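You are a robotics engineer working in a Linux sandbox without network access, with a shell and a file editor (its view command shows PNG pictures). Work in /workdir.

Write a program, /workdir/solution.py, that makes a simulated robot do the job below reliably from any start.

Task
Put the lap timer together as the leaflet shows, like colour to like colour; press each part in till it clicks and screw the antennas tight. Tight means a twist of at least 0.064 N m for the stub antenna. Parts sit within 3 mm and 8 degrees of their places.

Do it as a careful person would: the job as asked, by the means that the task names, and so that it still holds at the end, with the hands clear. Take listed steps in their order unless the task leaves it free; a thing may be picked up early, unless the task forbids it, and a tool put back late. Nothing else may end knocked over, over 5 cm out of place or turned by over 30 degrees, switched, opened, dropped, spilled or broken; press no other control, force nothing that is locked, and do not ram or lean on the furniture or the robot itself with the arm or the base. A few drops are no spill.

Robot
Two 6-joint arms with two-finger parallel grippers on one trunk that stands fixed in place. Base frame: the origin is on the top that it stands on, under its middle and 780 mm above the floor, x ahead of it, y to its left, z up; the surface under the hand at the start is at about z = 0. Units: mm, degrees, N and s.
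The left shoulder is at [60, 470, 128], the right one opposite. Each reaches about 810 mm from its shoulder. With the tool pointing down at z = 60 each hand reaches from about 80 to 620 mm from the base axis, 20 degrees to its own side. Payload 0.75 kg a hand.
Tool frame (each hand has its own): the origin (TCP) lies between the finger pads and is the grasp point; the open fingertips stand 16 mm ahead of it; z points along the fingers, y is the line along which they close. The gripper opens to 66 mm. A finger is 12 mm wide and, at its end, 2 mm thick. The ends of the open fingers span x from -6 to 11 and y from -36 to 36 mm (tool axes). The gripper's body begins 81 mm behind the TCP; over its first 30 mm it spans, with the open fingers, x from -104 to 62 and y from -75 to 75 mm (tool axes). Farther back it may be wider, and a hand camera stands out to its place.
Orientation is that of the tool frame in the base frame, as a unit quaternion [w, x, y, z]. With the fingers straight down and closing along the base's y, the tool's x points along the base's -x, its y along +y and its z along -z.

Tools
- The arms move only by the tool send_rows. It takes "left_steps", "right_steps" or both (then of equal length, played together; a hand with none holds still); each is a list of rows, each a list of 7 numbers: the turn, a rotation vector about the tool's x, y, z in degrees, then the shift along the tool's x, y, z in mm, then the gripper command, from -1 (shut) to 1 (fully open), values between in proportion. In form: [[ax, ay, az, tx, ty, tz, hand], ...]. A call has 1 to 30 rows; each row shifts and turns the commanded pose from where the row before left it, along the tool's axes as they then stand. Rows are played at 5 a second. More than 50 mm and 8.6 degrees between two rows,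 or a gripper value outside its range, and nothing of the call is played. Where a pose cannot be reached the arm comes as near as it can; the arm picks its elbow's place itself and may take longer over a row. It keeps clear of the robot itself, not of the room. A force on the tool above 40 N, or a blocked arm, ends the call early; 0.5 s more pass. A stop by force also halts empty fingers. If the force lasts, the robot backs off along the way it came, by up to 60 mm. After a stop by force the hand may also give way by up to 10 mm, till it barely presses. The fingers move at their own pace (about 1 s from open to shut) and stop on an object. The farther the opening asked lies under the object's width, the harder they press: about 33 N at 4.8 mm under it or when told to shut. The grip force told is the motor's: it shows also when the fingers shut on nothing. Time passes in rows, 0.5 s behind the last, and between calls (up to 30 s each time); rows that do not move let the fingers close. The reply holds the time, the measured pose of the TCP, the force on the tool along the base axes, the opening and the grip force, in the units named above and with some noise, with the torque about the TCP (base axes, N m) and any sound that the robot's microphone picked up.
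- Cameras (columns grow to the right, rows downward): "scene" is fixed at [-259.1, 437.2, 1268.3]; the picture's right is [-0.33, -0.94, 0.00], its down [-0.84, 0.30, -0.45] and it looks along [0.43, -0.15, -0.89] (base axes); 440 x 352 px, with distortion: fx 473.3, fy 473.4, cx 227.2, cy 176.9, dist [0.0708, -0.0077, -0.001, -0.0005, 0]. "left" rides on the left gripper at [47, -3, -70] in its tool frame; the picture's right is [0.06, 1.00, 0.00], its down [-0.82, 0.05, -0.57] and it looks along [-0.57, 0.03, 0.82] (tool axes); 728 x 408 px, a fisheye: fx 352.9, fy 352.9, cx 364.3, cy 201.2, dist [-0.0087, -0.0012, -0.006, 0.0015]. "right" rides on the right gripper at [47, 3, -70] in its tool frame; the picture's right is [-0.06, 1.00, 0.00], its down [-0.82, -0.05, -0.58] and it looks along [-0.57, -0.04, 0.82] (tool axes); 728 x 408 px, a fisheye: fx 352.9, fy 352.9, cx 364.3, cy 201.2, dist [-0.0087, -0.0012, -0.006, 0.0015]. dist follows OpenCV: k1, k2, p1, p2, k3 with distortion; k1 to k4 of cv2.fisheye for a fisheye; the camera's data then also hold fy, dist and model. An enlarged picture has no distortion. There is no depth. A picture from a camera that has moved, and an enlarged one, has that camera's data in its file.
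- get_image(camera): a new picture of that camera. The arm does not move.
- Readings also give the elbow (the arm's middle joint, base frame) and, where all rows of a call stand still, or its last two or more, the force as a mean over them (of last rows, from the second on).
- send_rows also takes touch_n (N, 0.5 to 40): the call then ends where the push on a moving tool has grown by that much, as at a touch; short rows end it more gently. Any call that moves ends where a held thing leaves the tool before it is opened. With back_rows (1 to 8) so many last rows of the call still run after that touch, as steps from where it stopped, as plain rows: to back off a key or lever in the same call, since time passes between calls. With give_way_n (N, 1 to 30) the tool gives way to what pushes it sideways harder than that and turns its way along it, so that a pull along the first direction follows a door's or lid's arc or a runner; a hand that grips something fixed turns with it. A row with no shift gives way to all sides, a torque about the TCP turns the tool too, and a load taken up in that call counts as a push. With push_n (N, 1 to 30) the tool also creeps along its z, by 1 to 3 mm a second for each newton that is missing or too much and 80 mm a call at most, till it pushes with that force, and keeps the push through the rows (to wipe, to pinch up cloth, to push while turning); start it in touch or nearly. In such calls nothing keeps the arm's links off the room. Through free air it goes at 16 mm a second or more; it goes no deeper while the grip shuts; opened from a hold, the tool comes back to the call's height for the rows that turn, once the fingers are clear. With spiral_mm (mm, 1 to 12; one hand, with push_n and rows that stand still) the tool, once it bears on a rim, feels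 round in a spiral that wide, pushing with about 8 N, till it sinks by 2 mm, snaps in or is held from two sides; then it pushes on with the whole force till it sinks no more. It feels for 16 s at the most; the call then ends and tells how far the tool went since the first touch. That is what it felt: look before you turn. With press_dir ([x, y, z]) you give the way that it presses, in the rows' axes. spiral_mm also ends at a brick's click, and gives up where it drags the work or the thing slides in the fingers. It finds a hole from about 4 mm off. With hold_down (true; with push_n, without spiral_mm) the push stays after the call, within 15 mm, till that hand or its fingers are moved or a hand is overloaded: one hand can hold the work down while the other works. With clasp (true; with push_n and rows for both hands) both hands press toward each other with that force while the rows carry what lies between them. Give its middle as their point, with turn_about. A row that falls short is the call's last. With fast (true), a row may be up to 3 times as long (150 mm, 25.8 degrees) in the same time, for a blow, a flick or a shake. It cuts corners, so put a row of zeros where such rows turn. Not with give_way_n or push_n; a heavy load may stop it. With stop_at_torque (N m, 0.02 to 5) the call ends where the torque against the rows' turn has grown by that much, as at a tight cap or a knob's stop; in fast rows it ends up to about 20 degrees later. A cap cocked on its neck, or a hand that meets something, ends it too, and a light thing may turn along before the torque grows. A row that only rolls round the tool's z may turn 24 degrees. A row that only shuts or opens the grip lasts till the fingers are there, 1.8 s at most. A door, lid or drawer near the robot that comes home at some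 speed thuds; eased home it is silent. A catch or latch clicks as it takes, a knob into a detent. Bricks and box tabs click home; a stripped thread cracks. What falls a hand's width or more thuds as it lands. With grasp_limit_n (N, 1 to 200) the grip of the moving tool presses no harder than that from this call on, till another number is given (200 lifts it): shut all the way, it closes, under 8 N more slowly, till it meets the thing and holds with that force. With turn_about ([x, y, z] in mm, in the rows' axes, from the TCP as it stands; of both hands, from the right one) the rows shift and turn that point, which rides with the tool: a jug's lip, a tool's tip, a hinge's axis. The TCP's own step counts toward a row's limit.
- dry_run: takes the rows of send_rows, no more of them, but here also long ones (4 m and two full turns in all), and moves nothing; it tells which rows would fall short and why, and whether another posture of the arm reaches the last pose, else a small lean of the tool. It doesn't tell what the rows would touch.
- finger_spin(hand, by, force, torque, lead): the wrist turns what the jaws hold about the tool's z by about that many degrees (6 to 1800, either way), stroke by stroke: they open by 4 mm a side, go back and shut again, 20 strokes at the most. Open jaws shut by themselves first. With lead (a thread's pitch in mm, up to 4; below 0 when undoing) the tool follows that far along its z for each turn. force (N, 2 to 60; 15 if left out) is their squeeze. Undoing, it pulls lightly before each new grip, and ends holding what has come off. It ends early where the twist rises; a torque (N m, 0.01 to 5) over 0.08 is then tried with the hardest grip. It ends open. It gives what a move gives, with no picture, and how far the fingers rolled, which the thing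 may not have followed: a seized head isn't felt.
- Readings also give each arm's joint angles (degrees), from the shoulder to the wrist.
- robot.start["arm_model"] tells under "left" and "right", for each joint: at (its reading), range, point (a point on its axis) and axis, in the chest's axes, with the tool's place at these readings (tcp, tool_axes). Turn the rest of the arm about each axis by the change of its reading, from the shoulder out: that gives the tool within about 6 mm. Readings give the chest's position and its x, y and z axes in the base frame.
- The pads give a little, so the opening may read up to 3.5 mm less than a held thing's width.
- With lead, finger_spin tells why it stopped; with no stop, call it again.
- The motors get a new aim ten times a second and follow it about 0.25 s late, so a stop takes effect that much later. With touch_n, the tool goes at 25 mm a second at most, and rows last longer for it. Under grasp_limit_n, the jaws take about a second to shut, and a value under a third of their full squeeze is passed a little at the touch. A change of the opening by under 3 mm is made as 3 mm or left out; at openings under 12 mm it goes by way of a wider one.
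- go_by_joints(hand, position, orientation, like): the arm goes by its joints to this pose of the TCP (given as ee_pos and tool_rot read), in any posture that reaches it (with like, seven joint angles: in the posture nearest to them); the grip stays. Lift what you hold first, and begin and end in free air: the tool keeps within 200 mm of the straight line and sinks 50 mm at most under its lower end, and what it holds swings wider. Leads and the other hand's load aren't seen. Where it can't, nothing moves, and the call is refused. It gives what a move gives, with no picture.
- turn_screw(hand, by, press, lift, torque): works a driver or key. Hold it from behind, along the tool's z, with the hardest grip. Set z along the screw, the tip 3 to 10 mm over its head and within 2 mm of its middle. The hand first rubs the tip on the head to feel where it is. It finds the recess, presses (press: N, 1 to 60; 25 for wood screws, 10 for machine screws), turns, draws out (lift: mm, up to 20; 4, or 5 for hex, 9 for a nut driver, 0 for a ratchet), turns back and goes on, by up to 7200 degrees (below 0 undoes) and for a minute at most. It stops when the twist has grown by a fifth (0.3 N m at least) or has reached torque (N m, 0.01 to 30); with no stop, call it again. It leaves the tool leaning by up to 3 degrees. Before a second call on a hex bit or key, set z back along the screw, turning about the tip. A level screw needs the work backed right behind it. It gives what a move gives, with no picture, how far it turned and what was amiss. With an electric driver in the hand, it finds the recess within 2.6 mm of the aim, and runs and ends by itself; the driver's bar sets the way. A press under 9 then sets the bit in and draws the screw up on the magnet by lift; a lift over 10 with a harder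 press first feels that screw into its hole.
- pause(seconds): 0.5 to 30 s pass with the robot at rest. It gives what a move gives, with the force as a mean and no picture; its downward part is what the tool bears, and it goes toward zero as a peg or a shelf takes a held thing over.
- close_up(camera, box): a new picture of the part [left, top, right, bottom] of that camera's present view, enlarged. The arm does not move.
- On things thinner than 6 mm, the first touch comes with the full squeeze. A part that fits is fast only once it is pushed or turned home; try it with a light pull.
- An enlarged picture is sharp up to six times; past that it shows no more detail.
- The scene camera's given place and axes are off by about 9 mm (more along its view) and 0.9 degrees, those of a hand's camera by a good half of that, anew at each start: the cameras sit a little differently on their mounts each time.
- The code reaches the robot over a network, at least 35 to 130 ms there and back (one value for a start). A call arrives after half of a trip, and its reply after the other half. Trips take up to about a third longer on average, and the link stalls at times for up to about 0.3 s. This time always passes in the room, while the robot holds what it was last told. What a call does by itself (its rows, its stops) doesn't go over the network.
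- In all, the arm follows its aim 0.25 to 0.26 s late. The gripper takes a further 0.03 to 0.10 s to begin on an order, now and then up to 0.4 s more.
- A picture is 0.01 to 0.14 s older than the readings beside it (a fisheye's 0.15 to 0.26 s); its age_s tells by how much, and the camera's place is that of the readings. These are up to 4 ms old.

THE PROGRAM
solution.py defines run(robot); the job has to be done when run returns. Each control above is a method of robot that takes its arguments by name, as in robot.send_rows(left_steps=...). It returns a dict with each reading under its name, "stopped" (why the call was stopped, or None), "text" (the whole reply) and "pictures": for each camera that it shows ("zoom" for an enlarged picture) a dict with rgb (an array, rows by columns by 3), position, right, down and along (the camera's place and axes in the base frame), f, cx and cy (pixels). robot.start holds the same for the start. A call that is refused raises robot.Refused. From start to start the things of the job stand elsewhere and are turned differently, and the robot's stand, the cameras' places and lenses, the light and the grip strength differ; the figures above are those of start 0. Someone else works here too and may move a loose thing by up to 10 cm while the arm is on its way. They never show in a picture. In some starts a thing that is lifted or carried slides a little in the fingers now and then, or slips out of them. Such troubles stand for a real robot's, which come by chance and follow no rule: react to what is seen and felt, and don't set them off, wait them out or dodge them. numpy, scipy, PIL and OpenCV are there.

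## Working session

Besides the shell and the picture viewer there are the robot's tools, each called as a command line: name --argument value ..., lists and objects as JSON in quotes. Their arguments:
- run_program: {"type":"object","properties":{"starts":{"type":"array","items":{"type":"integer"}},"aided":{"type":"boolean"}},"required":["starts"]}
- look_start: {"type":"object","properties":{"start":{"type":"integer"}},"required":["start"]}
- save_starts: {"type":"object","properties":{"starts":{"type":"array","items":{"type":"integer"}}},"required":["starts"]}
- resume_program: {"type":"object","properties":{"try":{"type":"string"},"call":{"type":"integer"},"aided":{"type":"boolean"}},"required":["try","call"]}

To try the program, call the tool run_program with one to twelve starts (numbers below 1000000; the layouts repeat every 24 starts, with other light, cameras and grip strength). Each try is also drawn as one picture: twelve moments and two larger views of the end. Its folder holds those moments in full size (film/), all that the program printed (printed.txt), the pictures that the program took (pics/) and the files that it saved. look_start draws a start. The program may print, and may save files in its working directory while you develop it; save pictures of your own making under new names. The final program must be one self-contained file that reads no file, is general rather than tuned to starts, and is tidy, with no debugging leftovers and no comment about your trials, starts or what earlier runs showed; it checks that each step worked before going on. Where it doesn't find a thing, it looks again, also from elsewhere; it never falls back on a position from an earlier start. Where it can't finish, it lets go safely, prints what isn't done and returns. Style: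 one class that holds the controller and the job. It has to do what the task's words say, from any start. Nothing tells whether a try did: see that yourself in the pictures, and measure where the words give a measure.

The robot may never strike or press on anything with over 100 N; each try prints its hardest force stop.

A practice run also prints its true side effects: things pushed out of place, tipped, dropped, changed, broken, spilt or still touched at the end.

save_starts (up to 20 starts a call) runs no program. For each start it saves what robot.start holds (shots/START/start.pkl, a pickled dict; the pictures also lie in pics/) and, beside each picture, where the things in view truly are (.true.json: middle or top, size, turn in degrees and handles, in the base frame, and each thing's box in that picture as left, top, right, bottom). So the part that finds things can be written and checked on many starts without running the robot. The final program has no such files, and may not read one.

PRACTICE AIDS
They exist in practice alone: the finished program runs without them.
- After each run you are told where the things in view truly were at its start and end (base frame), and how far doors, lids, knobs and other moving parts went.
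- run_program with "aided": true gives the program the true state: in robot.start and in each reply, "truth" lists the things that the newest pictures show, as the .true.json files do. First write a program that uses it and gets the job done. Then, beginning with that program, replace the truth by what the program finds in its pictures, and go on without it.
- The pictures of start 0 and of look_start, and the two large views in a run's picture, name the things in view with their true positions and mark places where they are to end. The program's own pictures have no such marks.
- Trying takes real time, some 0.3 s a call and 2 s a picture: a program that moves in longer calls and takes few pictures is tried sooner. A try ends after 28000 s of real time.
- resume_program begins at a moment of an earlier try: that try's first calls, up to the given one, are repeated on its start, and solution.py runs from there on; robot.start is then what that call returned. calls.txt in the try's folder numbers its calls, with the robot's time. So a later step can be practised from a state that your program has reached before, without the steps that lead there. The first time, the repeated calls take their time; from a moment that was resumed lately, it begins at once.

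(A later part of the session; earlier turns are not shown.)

run_program --starts '[29,33,35,37,42,40,53,56,57,61,70,68]'

```text
start 29: the program ran to its end; ended at 1803 s after 1198 calls; force stops 0; side effects: none; picture: runs/037_start29/film.png
truly, at the start (base frame, mm): red receiver card middle [243.0, 60.0, 24.0], turned -94.0 degrees; yellow receiver card middle [250.0, 152.0, 24.0], turned -94.0 degrees; green receiver card middle [240.0, 15.0, 24.0], turned -94.0 degrees; blue receiver card middle [247.0, 106.0, 24.0], turned -94.0 degrees; processor card middle [293.0, 122.0, 24.0], turned -94.0 degrees; round beeper middle [222.0, 279.0, 11.0], turned 138.0 degrees; purple cell middle [438.0, 0.0, 9.0], turned 72.0 degrees; purple cell middle [199.0, 160.0, 9.0], turned 62.0 degrees; timer hood middle [285.0, 488.0, 32.0], turned 145.0 degrees; stub antenna middle [409.0, 141.0, 39.0], turned -94.0 degrees; stub antenna middle [406.0, 95.0, 39.0], turned -94.0 degrees; stub antenna middle [403.0, 49.0, 39.0], turned -94.0 degrees; stub antenna middle [400.0, 3.0, 39.0], turned -94.0 degrees; timer parts rack middle [323.0, 78.0, 10.0], turned -94.0 degrees; timer base middle [347.0, 290.0, 18.0], turned -90.0 degrees; timer leaflet middle [590.0, 302.0, 133.0], turned -87.0 degrees
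truly, at the end (base frame, mm): red receiver card middle [362.0, 350.0, 32.0], turned -89.0 degrees; yellow receiver card middle [362.0, 312.0, 32.0], turned -90.0 degrees; green receiver card middle [362.0, 274.0, 32.0], turned -90.0 degrees; blue receiver card middle [362.0, 236.0, 32.0], turned -91.0 degrees; processor card middle [328.0, 320.0, 31.0], turned -91.0 degrees; round beeper middle [329.0, 242.0, 23.0], turned 140.0 degrees; purple cell middle [292.0, 333.0, 23.0], turned -91.0 degrees; purple cell middle [292.0, 255.0, 23.0], turned -91.0 degrees; timer hood middle [328.0, 506.0, 32.0], turned 133.0 degrees; stub antenna middle [401.0, 151.0, 39.0], turned -93.0 degrees; stub antenna middle [399.0, 105.0, 39.0], turned -93.0 degrees; stub antenna middle [396.0, 59.0, 39.0], turned -93.0 degrees; stub antenna middle [393.0, 13.0, 39.0], turned -93.0 degrees; spare motor middle [361.0, -453.0, 20.0], turned -35.0 degrees; spare motor middle [355.0, -497.0, 20.0], turned -110.0 degrees; spare arm middle [289.0, -505.0, 5.0], turned -90.0 degrees
Trouble: the hand did not get to the cell.
Trouble: the hand did not get to the cell.
Trouble: the base is not where it was.
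Trouble: the base is not where it was.
Trouble: the hood did not go into its place.
Trouble: the hood did not go into its place.
Trouble: the hood did not go into its place.
Trouble: the hood did not go into its place.
Trouble: the hood did not go into its place.
Trouble: the hood did not go into its place.
Not fitted: hood, antenna, antenna, antenna, antenna.

start 33: the program ran to its end; ended at 1479 s after 972 calls; force stops 1, the hardest at 44 N; side effects: none; picture: runs/037_start33/film.png
truly, at the start (base frame, mm): red receiver card middle [206.0, 44.0, 24.0], turned -88.0 degrees; yellow receiver card middle [202.0, 136.0, 24.0], turned -88.0 degrees; green receiver card middle [208.0, -2.0, 24.0], turned -88.0 degrees; blue receiver card middle [204.0, 90.0, 24.0], turned -88.0 degrees; processor card middle [249.0, 111.0, 24.0], turned -88.0 degrees; round beeper middle [165.0, 247.0, 11.0], turned 121.0 degrees; purple cell middle [446.0, 8.0, 9.0], turned -175.0 degrees; purple cell middle [355.0, -36.0, 9.0], turned 1.0 degrees; timer hood middle [307.0, 544.0, 32.0], turned -105.0 degrees; stub antenna middle [362.0, 143.0, 39.0], turned -88.0 degrees; stub antenna middle [364.0, 97.0, 39.0], turned -88.0 degrees; stub antenna middle [366.0, 51.0, 39.0], turned -88.0 degrees; stub antenna middle [368.0, 5.0, 39.0], turned -88.0 degrees; timer leaflet middle [526.0, 406.0, 133.0], turned -95.0 degrees; timer parts rack middle [284.0, 71.0, 10.0], turned -88.0 degrees; timer base middle [297.0, 290.0, 18.0], turned -90.0 degrees
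truly, at the end (base frame, mm): processor card middle [275.0, 327.0, 31.0], turned -91.0 degrees; purple cell middle [239.0, 261.0, 23.0], turned -91.0 degrees; purple cell middle [240.0, 339.0, 23.0], turned -91.0 degrees; timer hood middle [275.0, 300.0, 43.0], turned 89.0 degrees; stub antenna middle [354.0, 365.0, 63.0], turned -103.0 degrees; stub antenna middle [354.0, 321.0, 63.0], turned -139.0 degrees; stub antenna middle [353.0, 277.0, 63.0], turned -106.0 degrees; stub antenna middle [353.0, 233.0, 63.0], turned -100.0 degrees; timer leaflet middle [526.0, 406.0, 133.0], turned -95.0 degrees; spare motor middle [311.0, -453.0, 20.0], turned -35.0 degrees; spare motor middle [305.0, -497.0, 20.0], turned -110.0 degrees; flight battery middle [367.0, -350.0, 19.0], turned -90.0 degrees; teal battery's plug middle [367.0, -392.0, 5.0], turned -90.0 degrees; spare parts tray middle [277.0, -505.0, 9.0], turned -90.0 degrees; spare arm middle [267.0, -505.0, 5.0], turned -90.0 degrees; spare motor middle [307.0, -540.0, 20.0], turned -90.0 degrees
Trouble: the hand did not get to the cell.
Trouble: the hood did not go into its place.
Trouble: the hood sticks in the mouth of its seat.
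Trouble: the hood did not click.
The lap timer is put together.

start 35: the program ran to its end; ended at 1275 s after 868 calls; force stops 0; side effects: none; picture: runs/037_start35/film.png
truly, at the start (base frame, mm): red receiver card middle [222.0, 67.0, 24.0], turned -92.0 degrees; yellow receiver card middle [226.0, 159.0, 24.0], turned -92.0 degrees; green receiver card middle [220.0, 21.0, 24.0], turned -92.0 degrees; blue receiver card middle [224.0, 113.0, 24.0], turned -92.0 degrees; processor card middle [270.0, 130.0, 24.0], turned -92.0 degrees; round beeper middle [170.0, 61.0, 11.0], turned -95.0 degrees; purple cell middle [451.0, 11.0, 9.0], turned -57.0 degrees; purple cell middle [156.0, 208.0, 9.0], turned -58.0 degrees; timer hood middle [313.0, 517.0, 32.0], turned -116.0 degrees; stub antenna middle [386.0, 153.0, 39.0], turned -92.0 degrees; stub antenna middle [384.0, 107.0, 39.0], turned -92.0 degrees; stub antenna middle [382.0, 61.0, 39.0], turned -92.0 degrees; stub antenna middle [380.0, 15.0, 39.0], turned -92.0 degrees; timer parts rack middle [301.0, 87.0, 10.0], turned -92.0 degrees; timer base middle [297.0, 290.0, 18.0], turned -90.0 degrees; flight battery middle [367.0, -250.0, 19.0], turned -90.0 degrees
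truly, at the end (base frame, mm): red receiver card middle [308.0, 356.0, 31.0], turned -91.0 degrees; yellow receiver card middle [308.0, 318.0, 32.0], turned -91.0 degrees; green receiver card middle [308.0, 280.0, 32.0], turned -90.0 degrees; blue receiver card middle [307.0, 242.0, 33.0], turned -90.0 degrees; processor card middle [273.0, 326.0, 31.0], turned -90.0 degrees; round beeper middle [275.0, 248.0, 23.0], turned 77.0 degrees; purple cell middle [238.0, 338.0, 23.0], turned -89.0 degrees; purple cell middle [237.0, 260.0, 23.0], turned -91.0 degrees; timer hood middle [272.0, 299.0, 43.0], turned -90.0 degrees; stub antenna middle [352.0, 365.0, 63.0], turned -70.0 degrees; stub antenna middle [352.0, 321.0, 63.0], turned -108.0 degrees; stub antenna middle [351.0, 277.0, 63.0], turned -87.0 degrees; stub antenna middle [351.0, 233.0, 63.0], turned -136.0 degrees; spare motor middle [311.0, -453.0, 20.0], turned -35.0 degrees; spare motor middle [305.0, -497.0, 20.0], turned -110.0 degrees; flight battery middle [367.0, -350.0, 19.0], turned -90.0 degrees
Trouble: the base is not where it was.
The lap timer is put together.

start 37: the program ran to its end; ended at 1629 s after 666 calls; force stops 0; side effects: none; picture: runs/037_start37/film.png
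truly, at the start (base frame, mm): red receiver card middle [211.0, 52.0, 24.0], turned -89.0 degrees; yellow receiver card middle [210.0, 144.0, 24.0], turned -89.0 degrees; green receiver card middle [212.0, 6.0, 24.0], turned -89.0 degrees; blue receiver card middle [210.0, 98.0, 24.0], turned -89.0 degrees; processor card middle [255.0, 118.0, 24.0], turned -89.0 degrees; round beeper middle [150.0, -13.0, 11.0], turned 143.0 degrees; purple cell middle [401.0, 63.0, 9.0], turned -88.0 degrees; purple cell middle [288.0, 111.0, 22.0], turned 90.0 degrees; timer hood middle [320.0, 479.0, 32.0], turned 160.0 degrees; stub antenna middle [370.0, 147.0, 39.0], turned -89.0 degrees; stub antenna middle [370.0, 101.0, 39.0], turned -89.0 degrees; stub antenna middle [371.0, 55.0, 39.0], turned -89.0 degrees; stub antenna middle [372.0, 9.0, 39.0], turned -89.0 degrees; timer parts rack middle [289.0, 76.0, 10.0], turned -89.0 degrees; timer leaflet middle [556.0, 249.0, 133.0], turned -93.0 degrees; timer base middle [297.0, 290.0, 18.0], turned -90.0 degrees
truly, at the end (base frame, mm): processor card middle [275.0, 323.0, 31.0], turned -91.0 degrees; purple cell middle [237.0, 258.0, 23.0], turned -92.0 degrees; purple cell middle [239.0, 336.0, 23.0], turned -91.0 degrees; timer hood middle [273.0, 296.0, 43.0], turned 88.0 degrees; stub antenna middle [343.0, 180.0, 39.0], turned -85.0 degrees; stub antenna middle [335.0, 145.0, 38.0], turned -106.0 degrees; stub antenna middle [336.0, 103.0, 36.0], turned -106.0 degrees; stub antenna middle [352.0, 48.0, 39.0], turned -83.0 degrees; spare motor middle [311.0, -453.0, 20.0], turned -35.0 degrees; spare motor middle [305.0, -497.0, 20.0], turned -110.0 degrees; flight battery middle [367.0, -350.0, 19.0], turned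 -90.0 degrees; teal battery's plug middle [367.0, -392.0, 5.0], turned -90.0 degrees; spare parts tray middle [277.0, -505.0, 9.0], turned -90.0 degrees; spare arm middle [267.0, -505.0, 5.0], turned -90.0 degrees; spare motor middle [307.0, -540.0, 20.0], turned -90.0 degrees; spare arm middle [239.0, -505.0, 5.0], turned -90.0 degrees
Trouble: the cell is not where it was.
Trouble: the hand did not get to the cell.
Trouble: the antenna is not where it was.
Trouble: the rack was not found.
Trouble: the rack was not found.
Trouble: the rack was not found.
Trouble: the rack was not found.
Trouble: the rack was not found.
Trouble: the rack was not found.
Trouble: the rack was not found.
Not fitted: antenna, antenna, antenna, antenna.

start 42: the program ran to its end; ended at 1020 s after 685 calls; force stops 0; side effects: none; picture: runs/037_start42/film.png
truly, at the start (base frame, mm): red receiver card middle [164.0, 45.0, 24.0], turned -91.0 degrees; yellow receiver card middle [166.0, 137.0, 24.0], turned -91.0 degrees; green receiver card middle [164.0, -1.0, 24.0], turned -91.0 degrees; blue receiver card middle [165.0, 91.0, 24.0], turned -91.0 degrees; processor card middle [211.0, 109.0, 24.0], turned -91.0 degrees; round beeper middle [410.0, 228.0, 11.0], turned 167.0 degrees; purple cell middle [149.0, 267.0, 9.0], turned 40.0 degrees; purple cell middle [309.0, -53.0, 9.0], turned 174.0 degrees; timer hood middle [298.0, 511.0, 32.0], turned -51.0 degrees; stub antenna middle [326.0, 134.0, 39.0], turned -91.0 degrees; stub antenna middle [325.0, 88.0, 39.0], turned -91.0 degrees; stub antenna middle [324.0, 42.0, 39.0], turned -91.0 degrees; stub antenna middle [324.0, -4.0, 39.0], turned -91.0 degrees; timer parts rack middle [243.0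, 67.0, 10.0], turned -91.0 degrees; timer base middle [297.0, 290.0, 18.0], turned -90.0 degrees; flight battery middle [367.0, -250.0, 19.0], turned -90.0 degrees
truly, at the end (base frame, mm): yellow receiver card middle [304.0, 317.0, 32.0], turned -90.0 degrees; blue receiver card middle [304.0, 241.0, 32.0], turned -89.0 degrees; processor card middle [269.0, 325.0, 31.0], turned -90.0 degrees; round beeper middle [272.0, 247.0, 23.0], turned -47.0 degrees; purple cell middle [233.0, 337.0, 23.0], turned -90.0 degrees; purple cell middle [234.0, 259.0, 23.0], turned -89.0 degrees; timer hood middle [268.0, 298.0, 43.0], turned -90.0 degrees; stub antenna middle [347.0, 365.0, 63.0], turned -74.0 degrees; stub antenna middle [347.0, 321.0, 63.0], turned -97.0 degrees; stub antenna middle [348.0, 277.0, 63.0], turned -138.0 degrees; stub antenna middle [348.0, 233.0, 63.0], turned -102.0 degrees; spare motor middle [312.0, -453.0, 20.0], turned -35.0 degrees; spare motor middle [305.0, -497.0, 20.0], turned -110.0 degrees; flight battery middle [367.0, -350.0, 19.0], turned -90.0 degrees; teal battery's plug middle [367.0, -392.0, 5.0], turned -90.0 degrees; spare parts tray middle [277.0, -505.0, 9.0], turned -90.0 degrees
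The lap timer is put together.

start 40: the program ran to its end; ended at 917 s after 552 calls; force stops 2, the hardest at 44 N; side effects: lt hood is still touched; picture: runs/037_start40/film.png
truly, at the start (base frame, mm): red receiver card middle [182.0, 57.0, 24.0], turned -89.0 degrees; yellow receiver card middle [180.0, 149.0, 24.0], turned -89.0 degrees; green receiver card middle [183.0, 11.0, 24.0], turned -89.0 degrees; blue receiver card middle [181.0, 103.0, 24.0], turned -89.0 degrees; processor card middle [226.0, 123.0, 24.0], turned -89.0 degrees; round beeper middle [501.0, 73.0, 11.0], turned 114.0 degrees; purple cell middle [400.0, 153.0, 9.0], turned -100.0 degrees; purple cell middle [168.0, 212.0, 9.0], turned -166.0 degrees; timer hood middle [295.0, 548.0, 32.0], turned 81.0 degrees; stub antenna middle [340.0, 152.0, 39.0], turned -89.0 degrees; stub antenna middle [341.0, 106.0, 39.0], turned -89.0 degrees; stub antenna middle [342.0, 60.0, 39.0], turned -89.0 degrees; stub antenna middle [343.0, 14.0, 39.0], turned -89.0 degrees; charger start key middle [501.0, -473.0, 42.0], slid to -0.0 (shut 0.0, open 2.0); charger mode dial middle [509.0, -534.0, 49.0], turned to 0.0 degrees (shut 0.0, open 270.0); charging tile middle [409.0, -498.0, 3.0], turned -90.0 degrees
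truly, at the end (base frame, mm): red receiver card middle [312.0, 350.0, 32.0], turned -90.0 degrees; yellow receiver card middle [311.0, 312.0, 31.0], turned -90.0 degrees; green receiver card middle [312.0, 273.0, 32.0], turned -89.0 degrees; blue receiver card middle [316.0, 234.0, 35.0], turned -92.0 degrees; processor card middle [278.0, 320.0, 31.0], turned -90.0 degrees; round beeper middle [279.0, 242.0, 23.0], turned 127.0 degrees; purple cell middle [241.0, 332.0, 23.0], turned -90.0 degrees; purple cell middle [241.0, 254.0, 23.0], turned -90.0 degrees; timer hood middle [333.0, 317.0, 72.0], turned 138.0 degrees; stub antenna middle [340.0, 155.0, 39.0], turned -89.0 degrees; stub antenna middle [340.0, 109.0, 39.0], turned -89.0 degrees; stub antenna middle [341.0, 63.0, 39.0], turned -90.0 degrees; stub antenna middle [341.0, 17.0, 39.0], turned -89.0 degrees; timer base middle [293.0, 293.0, 18.0], turned -90.0 degrees; timer leaflet middle [561.0, 336.0, 133.0], turned -82.0 degrees; spare motor middle [312.0, -453.0, 20.0], turned -35.0 degrees
truly, parts that move: charger start key slides from 0 (shut) to 2 (open) mm: -0 at the start, -0 to -0 on the way, -0 at the end; charger mode dial turns from 0 (shut) to 270 (open) degrees: 0 at the start, 0 to 0 on the way, 0 at the end
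Trouble: the base is not where it was.
Trouble: the base was not found.
Trouble: the base was not found.
Trouble: the base was not found.
Trouble: the base was not found.
Trouble: the base was not found.
Trouble: the base was not found.
Trouble: the base was not found.
Trouble: the arm met something on its way.
Trouble: the arm met something on its way.
Not fitted: hood, antenna, antenna, antenna, antenna.

start 53: the program ran to its end; ended at 336 s after 223 calls; force stops 0; side effects: none; picture: runs/037_start53/film.png
truly, at the start (base frame, mm): red receiver card middle [243.0, 60.0, 24.0], turned -94.0 degrees; yellow receiver card middle [250.0, 152.0, 24.0], turned -94.0 degrees; green receiver card middle [240.0, 15.0, 24.0], turned -94.0 degrees; blue receiver card middle [247.0, 106.0, 24.0], turned -94.0 degrees; processor card middle [293.0, 122.0, 24.0], turned -94.0 degrees; round beeper middle [222.0, 279.0, 11.0], turned 138.0 degrees; purple cell middle [438.0, 0.0, 9.0], turned 72.0 degrees; purple cell middle [199.0, 160.0, 9.0], turned 62.0 degrees; timer hood middle [285.0, 488.0, 32.0], turned 145.0 degrees; stub antenna middle [409.0, 141.0, 39.0], turned -94.0 degrees; stub antenna middle [406.0, 95.0, 39.0], turned -94.0 degrees; stub antenna middle [403.0, 49.0, 39.0], turned -94.0 degrees; stub antenna middle [400.0, 3.0, 39.0], turned -94.0 degrees; timer parts rack middle [323.0, 78.0, 10.0], turned -94.0 degrees; timer leaflet middle [590.0, 302.0, 133.0], turned -87.0 degrees; timer base middle [347.0, 290.0, 18.0], turned -90.0 degrees
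truly, at the end (base frame, mm): red receiver card middle [364.0, 348.0, 31.0], turned -91.0 degrees; yellow receiver card middle [364.0, 310.0, 31.0], turned -91.0 degrees; green receiver card middle [363.0, 272.0, 32.0], turned -90.0 degrees; blue receiver card middle [362.0, 234.0, 31.0], turned -90.0 degrees; processor card middle [293.0, 124.0, 24.0], turned -95.0 degrees; round beeper middle [222.0, 279.0, 11.0], turned 138.0 degrees; purple cell middle [438.0, 0.0, 9.0], turned 72.0 degrees; purple cell middle [199.0, 160.0, 9.0], turned 62.0 degrees; timer hood middle [285.0, 488.0, 32.0], turned 145.0 degrees; stub antenna middle [409.0, 142.0, 39.0], turned -95.0 degrees; stub antenna middle [406.0, 96.0, 39.0], turned -95.0 degrees; stub antenna middle [402.0, 50.0, 39.0], turned -95.0 degrees; stub antenna middle [398.0, 4.0, 39.0], turned -95.0 degrees; spare motor middle [361.0, -453.0, 20.0], turned -35.0 degrees; spare motor middle [355.0, -497.0, 20.0], turned -110.0 degrees; spare arm middle [289.0, -505.0, 5.0], turned -90.0 degrees
Trouble: the processor is not where it was.
Trouble: the processor was not found.
Trouble: the processor lies so that it cannot be gripped.
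Trouble: the processor lies so that it cannot be gripped.
Trouble: the processor lies so that it cannot be gripped.
Trouble: the processor lies so that it cannot be gripped.
Trouble: the processor is not where it was.
Trouble: the processor is not where it was.
Not fitted: processor, beeper, cell, cell, hood, antenna, antenna, antenna, antenna.

start 56: the program ran to its end; ended at 933 s after 607 calls; force stops 3, the hardest at 44 N; side effects: none; picture: runs/037_start56/film.png
truly, at the start (base frame, mm): red receiver card middle [193.0, 42.0, 24.0], turned -90.0 degrees; yellow receiver card middle [193.0, 134.0, 24.0], turned -90.0 degrees; green receiver card middle [193.0, -4.0, 24.0], turned -90.0 degrees; blue receiver card middle [193.0, 88.0, 24.0], turned -90.0 degrees; processor card middle [238.0, 107.0, 24.0], turned -90.0 degrees; round beeper middle [240.0, 15.0, 16.0], turned -90.0 degrees; purple cell middle [186.0, 178.0, 9.0], turned -175.0 degrees; purple cell middle [152.0, 8.0, 9.0], turned 78.0 degrees; timer hood middle [332.0, 549.0, 32.0], turned 82.0 degrees; stub antenna middle [353.0, 134.0, 39.0], turned -90.0 degrees; stub antenna middle [353.0, 88.0, 39.0], turned -90.0 degrees; stub antenna middle [353.0, 42.0, 39.0], turned -90.0 degrees; stub antenna middle [353.0, -4.0, 39.0], turned -90.0 degrees; charger start key middle [501.0, -473.0, 42.0], slid to -0.0 (shut 0.0, open 2.0); charger mode dial middle [509.0, -534.0, 49.0], turned to 0.0 degrees (shut 0.0, open 270.0); charging tile middle [409.0, -498.0, 3.0], turned -90.0 degrees
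truly, at the end (base frame, mm): red receiver card middle [315.0, 351.0, 32.0], turned -93.0 degrees; yellow receiver card middle [313.0, 313.0, 32.0], turned -93.0 degrees; green receiver card middle [310.0, 275.0, 32.0], turned -93.0 degrees; blue receiver card middle [310.0, 236.0, 32.0], turned -93.0 degrees; processor card middle [278.0, 323.0, 31.0], turned -93.0 degrees; round beeper middle [275.0, 245.0, 23.0], turned -84.0 degrees; purple cell middle [242.0, 337.0, 23.0], turned -92.0 degrees; purple cell middle [238.0, 259.0, 23.0], turned -93.0 degrees; timer hood middle [305.0, 312.0, 69.0], turned 135.0 degrees; stub antenna middle [362.0, 144.0, 39.0], turned -97.0 degrees; stub antenna middle [357.0, 98.0, 39.0], turned -97.0 degrees; stub antenna middle [351.0, 52.0, 39.0], turned -97.0 degrees; stub antenna middle [346.0, 6.0, 39.0], turned -96.0 degrees; spare motor middle [312.0, -453.0, 20.0], turned -35.0 degrees; flight battery middle [367.0, -350.0, 19.0], turned -90.0 degrees; spare motor middle [305.0, -497.0, 20.0], turned -110.0 degrees
truly, parts that move: charger start key slides from 0 (shut) to 2 (open) mm: -0 at the start, -0 to -0 on the way, -0 at the end; charger mode dial turns from 0 (shut) to 270 (open) degrees: 0 at the start, 0 to 0 on the way, 0 at the end
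Trouble: the hand did not get to the cell.
Trouble: the hand did not get to the cell.
Trouble: the hand did not get to the cell.
Trouble: the base is not where it was.
Trouble: the arm met something on its way.
Trouble: the base was not found.
Trouble: the base was not found.
Trouble: the base was not found.
Trouble: the base was not found.
Trouble: the base was not found.
Trouble: the base was not found.
Trouble: the arm met something on its way.
Not fitted: hood, antenna, antenna, antenna, antenna.

start 57: the program ran to its end; ended at 1109 s after 764 calls; force stops 0; side effects: none; picture: runs/037_start57/film.png
truly, at the start (base frame, mm): red receiver card middle [206.0, 44.0, 24.0], turned -88.0 degrees; yellow receiver card middle [202.0, 136.0, 24.0], turned -88.0 degrees; green receiver card middle [208.0, -2.0, 24.0], turned -88.0 degrees; blue receiver card middle [204.0, 90.0, 24.0], turned -88.0 degrees; processor card middle [249.0, 111.0, 24.0], turned -88.0 degrees; round beeper middle [165.0, 247.0, 11.0], turned 121.0 degrees; purple cell middle [446.0, 8.0, 9.0], turned -175.0 degrees; purple cell middle [355.0, -36.0, 9.0], turned 1.0 degrees; timer hood middle [307.0, 544.0, 32.0], turned -105.0 degrees; stub antenna middle [362.0, 143.0, 39.0], turned -88.0 degrees; stub antenna middle [364.0, 97.0, 39.0], turned -88.0 degrees; stub antenna middle [366.0, 51.0, 39.0], turned -88.0 degrees; stub antenna middle [368.0, 5.0, 39.0], turned -88.0 degrees; timer parts rack middle [284.0, 71.0, 10.0], turned -88.0 degrees; timer base middle [297.0, 290.0, 18.0], turned -90.0 degrees; anticlockwise spare propeller middle [482.0, -191.0, 4.0], turned -90.0 degrees
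truly, at the end (base frame, mm): red receiver card middle [313.0, 353.0, 31.0], turned -91.0 degrees; yellow receiver card middle [312.0, 315.0, 32.0], turned -90.0 degrees; green receiver card middle [312.0, 277.0, 32.0], turned -90.0 degrees; blue receiver card middle [312.0, 239.0, 32.0], turned -90.0 degrees; processor card middle [278.0, 323.0, 31.0], turned -90.0 degrees; round beeper middle [280.0, 245.0, 23.0], turned 136.0 degrees; purple cell middle [242.0, 257.0, 23.0], turned -90.0 degrees; purple cell middle [242.0, 335.0, 23.0], turned -90.0 degrees; timer hood middle [277.0, 296.0, 43.0], turned -90.0 degrees; stub antenna middle [357.0, 362.0, 63.0], turned -69.0 degrees; stub antenna middle [356.0, 318.0, 63.0], turned -139.0 degrees; stub antenna middle [356.0, 274.0, 63.0], turned -91.0 degrees; stub antenna middle [356.0, 230.0, 63.0], turned -137.0 degrees; timer leaflet middle [526.0, 406.0, 133.0], turned -95.0 degrees; spare motor middle [311.0, -453.0, 20.0], turned -35.0 degrees; spare motor middle [305.0, -497.0, 20.0], turned -110.0 degrees
The lap timer is put together.

start 61: the program ran to its end; ended at 446 s after 292 calls; force stops 0; side effects: none; picture: runs/037_start61/film.png
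truly, at the start (base frame, mm): red receiver card middle [211.0, 52.0, 24.0], turned -89.0 degrees; yellow receiver card middle [210.0, 144.0, 24.0], turned -89.0 degrees; green receiver card middle [212.0, 6.0, 24.0], turned -89.0 degrees; blue receiver card middle [210.0, 98.0, 24.0], turned -89.0 degrees; processor card middle [255.0, 118.0, 24.0], turned -89.0 degrees; round beeper middle [150.0, -13.0, 11.0], turned 143.0 degrees; purple cell middle [401.0, 63.0, 9.0], turned -88.0 degrees; purple cell middle [288.0, 111.0, 22.0], turned 90.0 degrees; timer hood middle [320.0, 479.0, 32.0], turned 160.0 degrees; stub antenna middle [370.0, 147.0, 39.0], turned -89.0 degrees; stub antenna middle [370.0, 101.0, 39.0], turned -89.0 degrees; stub antenna middle [371.0, 55.0, 39.0], turned -89.0 degrees; stub antenna middle [372.0, 9.0, 39.0], turned -89.0 degrees; timer parts rack middle [289.0, 76.0, 10.0], turned -89.0 degrees; timer base middle [297.0, 290.0, 18.0], turned -90.0 degrees; timer leaflet middle [556.0, 249.0, 133.0], turned -93.0 degrees
truly, at the end (base frame, mm): red receiver card middle [314.0, 349.0, 31.0], turned -91.0 degrees; yellow receiver card middle [314.0, 311.0, 32.0], turned -90.0 degrees; green receiver card middle [313.0, 273.0, 32.0], turned -90.0 degrees; blue receiver card middle [312.0, 235.0, 31.0], turned -91.0 degrees; processor card middle [255.0, 118.0, 24.0], turned -89.0 degrees; round beeper middle [150.0, -13.0, 11.0], turned 143.0 degrees; purple cell middle [401.0, 63.0, 9.0], turned -88.0 degrees; purple cell middle [288.0, 112.0, 22.0], turned 90.0 degrees; timer hood middle [320.0, 479.0, 32.0], turned 160.0 degrees; stub antenna middle [369.0, 147.0, 39.0], turned -89.0 degrees; stub antenna middle [370.0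, 101.0, 39.0], turned -89.0 degrees; stub antenna middle [371.0, 55.0, 39.0], turned -89.0 degrees; stub antenna middle [371.0, 9.0, 39.0], turned -89.0 degrees; spare motor middle [311.0, -453.0, 20.0], turned -35.0 degrees; spare motor middle [305.0, -497.0, 20.0], turned -110.0 degrees; flight battery middle [367.0, -350.0, 19.0], turned -90.0 degrees
Trouble: the processor is not where it was.
Trouble: the processor was not found.
Trouble: the processor was not found.
Trouble: the processor is not where it was.
Trouble: the processor is not where it was.
Trouble: the processor is not where it was.
Trouble: the processor was not found.
Trouble: the processor is not where it was.
Not fitted: processor, beeper, cell, cell, hood, antenna, antenna, antenna, antenna.

start 70: the program ran to its end; ended at 1134 s after 759 calls; force stops 0; side effects: none; picture: runs/037_start70/film.png
truly, at the start (base frame, mm): red receiver card middle [261.0, 65.0, 24.0], turned -92.0 degrees; yellow receiver card middle [264.0, 157.0, 24.0], turned -92.0 degrees; green receiver card middle [259.0, 19.0, 24.0], turned -92.0 degrees; blue receiver card middle [262.0, 111.0, 24.0], turned -92.0 degrees; processor card middle [309.0, 128.0, 24.0], turned -92.0 degrees; round beeper middle [564.0, 86.0, 11.0], turned -19.0 degrees; purple cell middle [335.0, 413.0, 9.0], turned -33.0 degrees; purple cell middle [199.0, 109.0, 9.0], turned 79.0 degrees; timer hood middle [325.0, 532.0, 32.0], turned -179.0 degrees; stub antenna middle [424.0, 150.0, 39.0], turned -92.0 degrees; stub antenna middle [422.0, 104.0, 39.0], turned -92.0 degrees; stub antenna middle [420.0, 58.0, 39.0], turned -92.0 degrees; stub antenna middle [418.0, 12.0, 39.0], turned -92.0 degrees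; spare motor middle [355.0, -497.0, 20.0], turned -110.0 degrees; spare motor middle [362.0, -453.0, 20.0], turned -35.0 degrees; spare motor middle [357.0, -540.0, 20.0], turned -90.0 degrees
truly, at the end (base frame, mm): red receiver card middle [359.0, 351.0, 32.0], turned -91.0 degrees; yellow receiver card middle [359.0, 313.0, 31.0], turned -91.0 degrees; blue receiver card middle [357.0, 237.0, 31.0], turned -91.0 degrees; processor card middle [325.0, 321.0, 31.0], turned -91.0 degrees; purple cell middle [289.0, 334.0, 23.0], turned -91.0 degrees; purple cell middle [288.0, 256.0, 23.0], turned -91.0 degrees; timer hood middle [323.0, 294.0, 43.0], turned 89.0 degrees; stub antenna middle [403.0, 359.0, 63.0], turned -76.0 degrees; stub antenna middle [402.0, 315.0, 63.0], turned -101.0 degrees; stub antenna middle [402.0, 271.0, 63.0], turned -107.0 degrees; stub antenna middle [401.0, 227.0, 63.0], turned -90.0 degrees; spare motor middle [362.0, -453.0, 20.0], turned -35.0 degrees; spare motor middle [355.0, -497.0, 20.0], turned -110.0 degrees; spare arm middle [289.0, -505.0, 5.0], turned -90.0 degrees; spare arm middle [317.0, -505.0, 5.0], turned -90.0 degrees; spare parts tray middle [327.0, -505.0, 9.0], turned -90.0 degrees
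Trouble: the beeper lies so that it cannot be gripped.
Trouble: the cell is not where it was.
The lap timer is put together.

start 68: the program ran to its end; ended at 1036 s after 699 calls; force stops 0; side effects: none; picture: runs/037_start68/film.png
truly, at the start (base frame, mm): red receiver card middle [154.0, 67.0, 24.0], turned -89.0 degrees; yellow receiver card middle [153.0, 159.0, 24.0], turned -89.0 degrees; green receiver card middle [155.0, 21.0, 24.0], turned -89.0 degrees; blue receiver card middle [154.0, 113.0, 24.0], turned -89.0 degrees; processor card middle [199.0, 132.0, 24.0], turned -89.0 degrees; round beeper middle [526.0, 30.0, 11.0], turned 121.0 degrees; purple cell middle [253.0, 139.0, 22.0], turned -89.0 degrees; purple cell middle [255.0, 43.0, 22.0], turned -89.0 degrees; timer hood middle [317.0, 504.0, 32.0], turned -148.0 degrees; stub antenna middle [313.0, 161.0, 39.0], turned -89.0 degrees; stub antenna middle [314.0, 115.0, 39.0], turned -89.0 degrees; stub antenna middle [314.0, 69.0, 39.0], turned -89.0 degrees; stub antenna middle [315.0, 23.0, 39.0], turned -89.0 degrees; charger start key middle [501.0, -473.0, 42.0], slid to -0.0 (shut 0.0, open 2.0); charger mode dial middle [509.0, -534.0, 49.0], turned to 0.0 degrees (shut 0.0, open 270.0); charging tile middle [409.0, -498.0, 3.0], turned -90.0 degrees
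truly, at the end (base frame, mm): red receiver card middle [306.0, 353.0, 32.0], turned -88.0 degrees; yellow receiver card middle [307.0, 315.0, 32.0], turned -89.0 degrees; blue receiver card middle [309.0, 239.0, 32.0], turned -88.0 degrees; processor card middle [273.0, 322.0, 31.0], turned -88.0 degrees; round beeper middle [277.0, 244.0, 23.0], turned 167.0 degrees; purple cell middle [239.0, 255.0, 23.0], turned -88.0 degrees; purple cell middle [236.0, 333.0, 23.0], turned -88.0 degrees; timer hood middle [273.0, 295.0, 43.0], turned 92.0 degrees; stub antenna middle [350.0, 364.0, 63.0], turned -49.0 degrees; stub antenna middle [351.0, 320.0, 63.0], turned -103.0 degrees; stub antenna middle [352.0, 276.0, 63.0], turned -134.0 degrees; stub antenna middle [354.0, 232.0, 63.0], turned -134.0 degrees; spare motor middle [312.0, -453.0, 20.0], turned -35.0 degrees; spare motor middle [305.0, -497.0, 20.0], turned -110.0 degrees; flight battery middle [367.0, -350.0, 19.0], turned -90.0 degrees; teal battery's plug middle [367.0, -392.0, 5.0], turned -90.0 degrees
truly, parts that move: charger start key slides from 0 (shut) to 2 (open) mm: -0 at the start, -0 to -0 on the way, -0 at the end; charger mode dial turns from 0 (shut) to 270 (open) degrees: 0 at the start, 0 to 0 on the way, 0 at the end
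Trouble: the beeper sticks in the mouth of its seat.
The lap timer is put together.
```

```bash
cd /workdir/dev; ls; wc -l p1_vision.py p2_models.py p3_job.py dbg.py; cat l.sh brief.sh; ls ../runs | tail -15
```

```text
ana1.py
arm.py
axis.pkl
b.sh
base_cal.pkl
base_cal2.pkl
brief.sh
cal.py
cal_base.py
cal_base2.py
cal_f3.py
cal_f4.py
cal_fing.py
cal_fing2.py
cal_misc.py
cal_rack.py
ctl0.py
dbg.py
dbg0.py
dry.py
dry2.py
e1.py
e2.py
e3.py
e4.py
e5.py
e6.py
e7.py
e8.py
ed.py
job0.py
l.sh
lib.py
mine.py
mine2.py
models.py
off.py
old
ortho.py
p1_vision.py
p2_models.py
p3_job.py
p3_v1.py
rack_cal.pkl
show.py
t.py
t10.py
t11.py
t12.py
t13.py
t14.py
t15.py
t16.py
t17.py
t18.py
t2.py
t3.py
t4.py
t5.py
t6.py
t7.py
t8.py
t9.py
vis.py
x1.py
x2.py
x3.py
x4.py
x5.py
x_head.py
  338 p1_vision.py
  158 p2_models.py
  845 p3_job.py
  101 dbg.py
 1442 total
#!/bin/bash
grep -v '^  File\|^ *[a-z~]*\^\|~~\|^Traceback\|^    \(try\|return\|self\|raise\|if \|o=\|t=\|say\|turn\)' /workdir/runs/$1*/dbg.txt | tr -s ' ' | sed 's/\[ /[/g; s/ \]/]/g' | cut -c1-${2:-170}
#!/bin/bash
# brief.sh DIR: one line per part
awk '/^=====/{printf "\n%s %s %s %s:",$2,$3,$4,$5} /peck from/{gsub(/.*from/,""); gsub(/#.*/,""); gsub(/ +/," "); printf " P%s",$0; pk=1; next} pk&&/held/{h=$2; gsub(/.*miss/,""); gsub(/ +/," "); printf "->%s(%s)",$0,h; pk=0} /SLID/{printf " SLID"} /snap/{printf " snap"} /FAILED/{printf " F"} /    seat/{gsub(/ +/," "); printf "%s",$0} /TROUBLE/{printf " %s",$0} /stroke/{n=$0; sub(/.*\) /,"",n); sub(/ w .*/,"",n); sub(/ False/,"",n); sub(/ True/,"T",n); printf " %s",n} /SET DOWN/{printf " SETDOWN"} /Traceback/{printf " CRASH"} /limit|blocked|leant|left the tool|slip|thud|crack/{printf " [%s]",substr($0,4,90)}' $1/dbg.txt; echo
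036_start40
036_start42
036_start43
037_start29
037_start33
037_start35
037_start37
037_start40
037_start42
037_start53
037_start56
037_start57
037_start61
037_start68
037_start70
```

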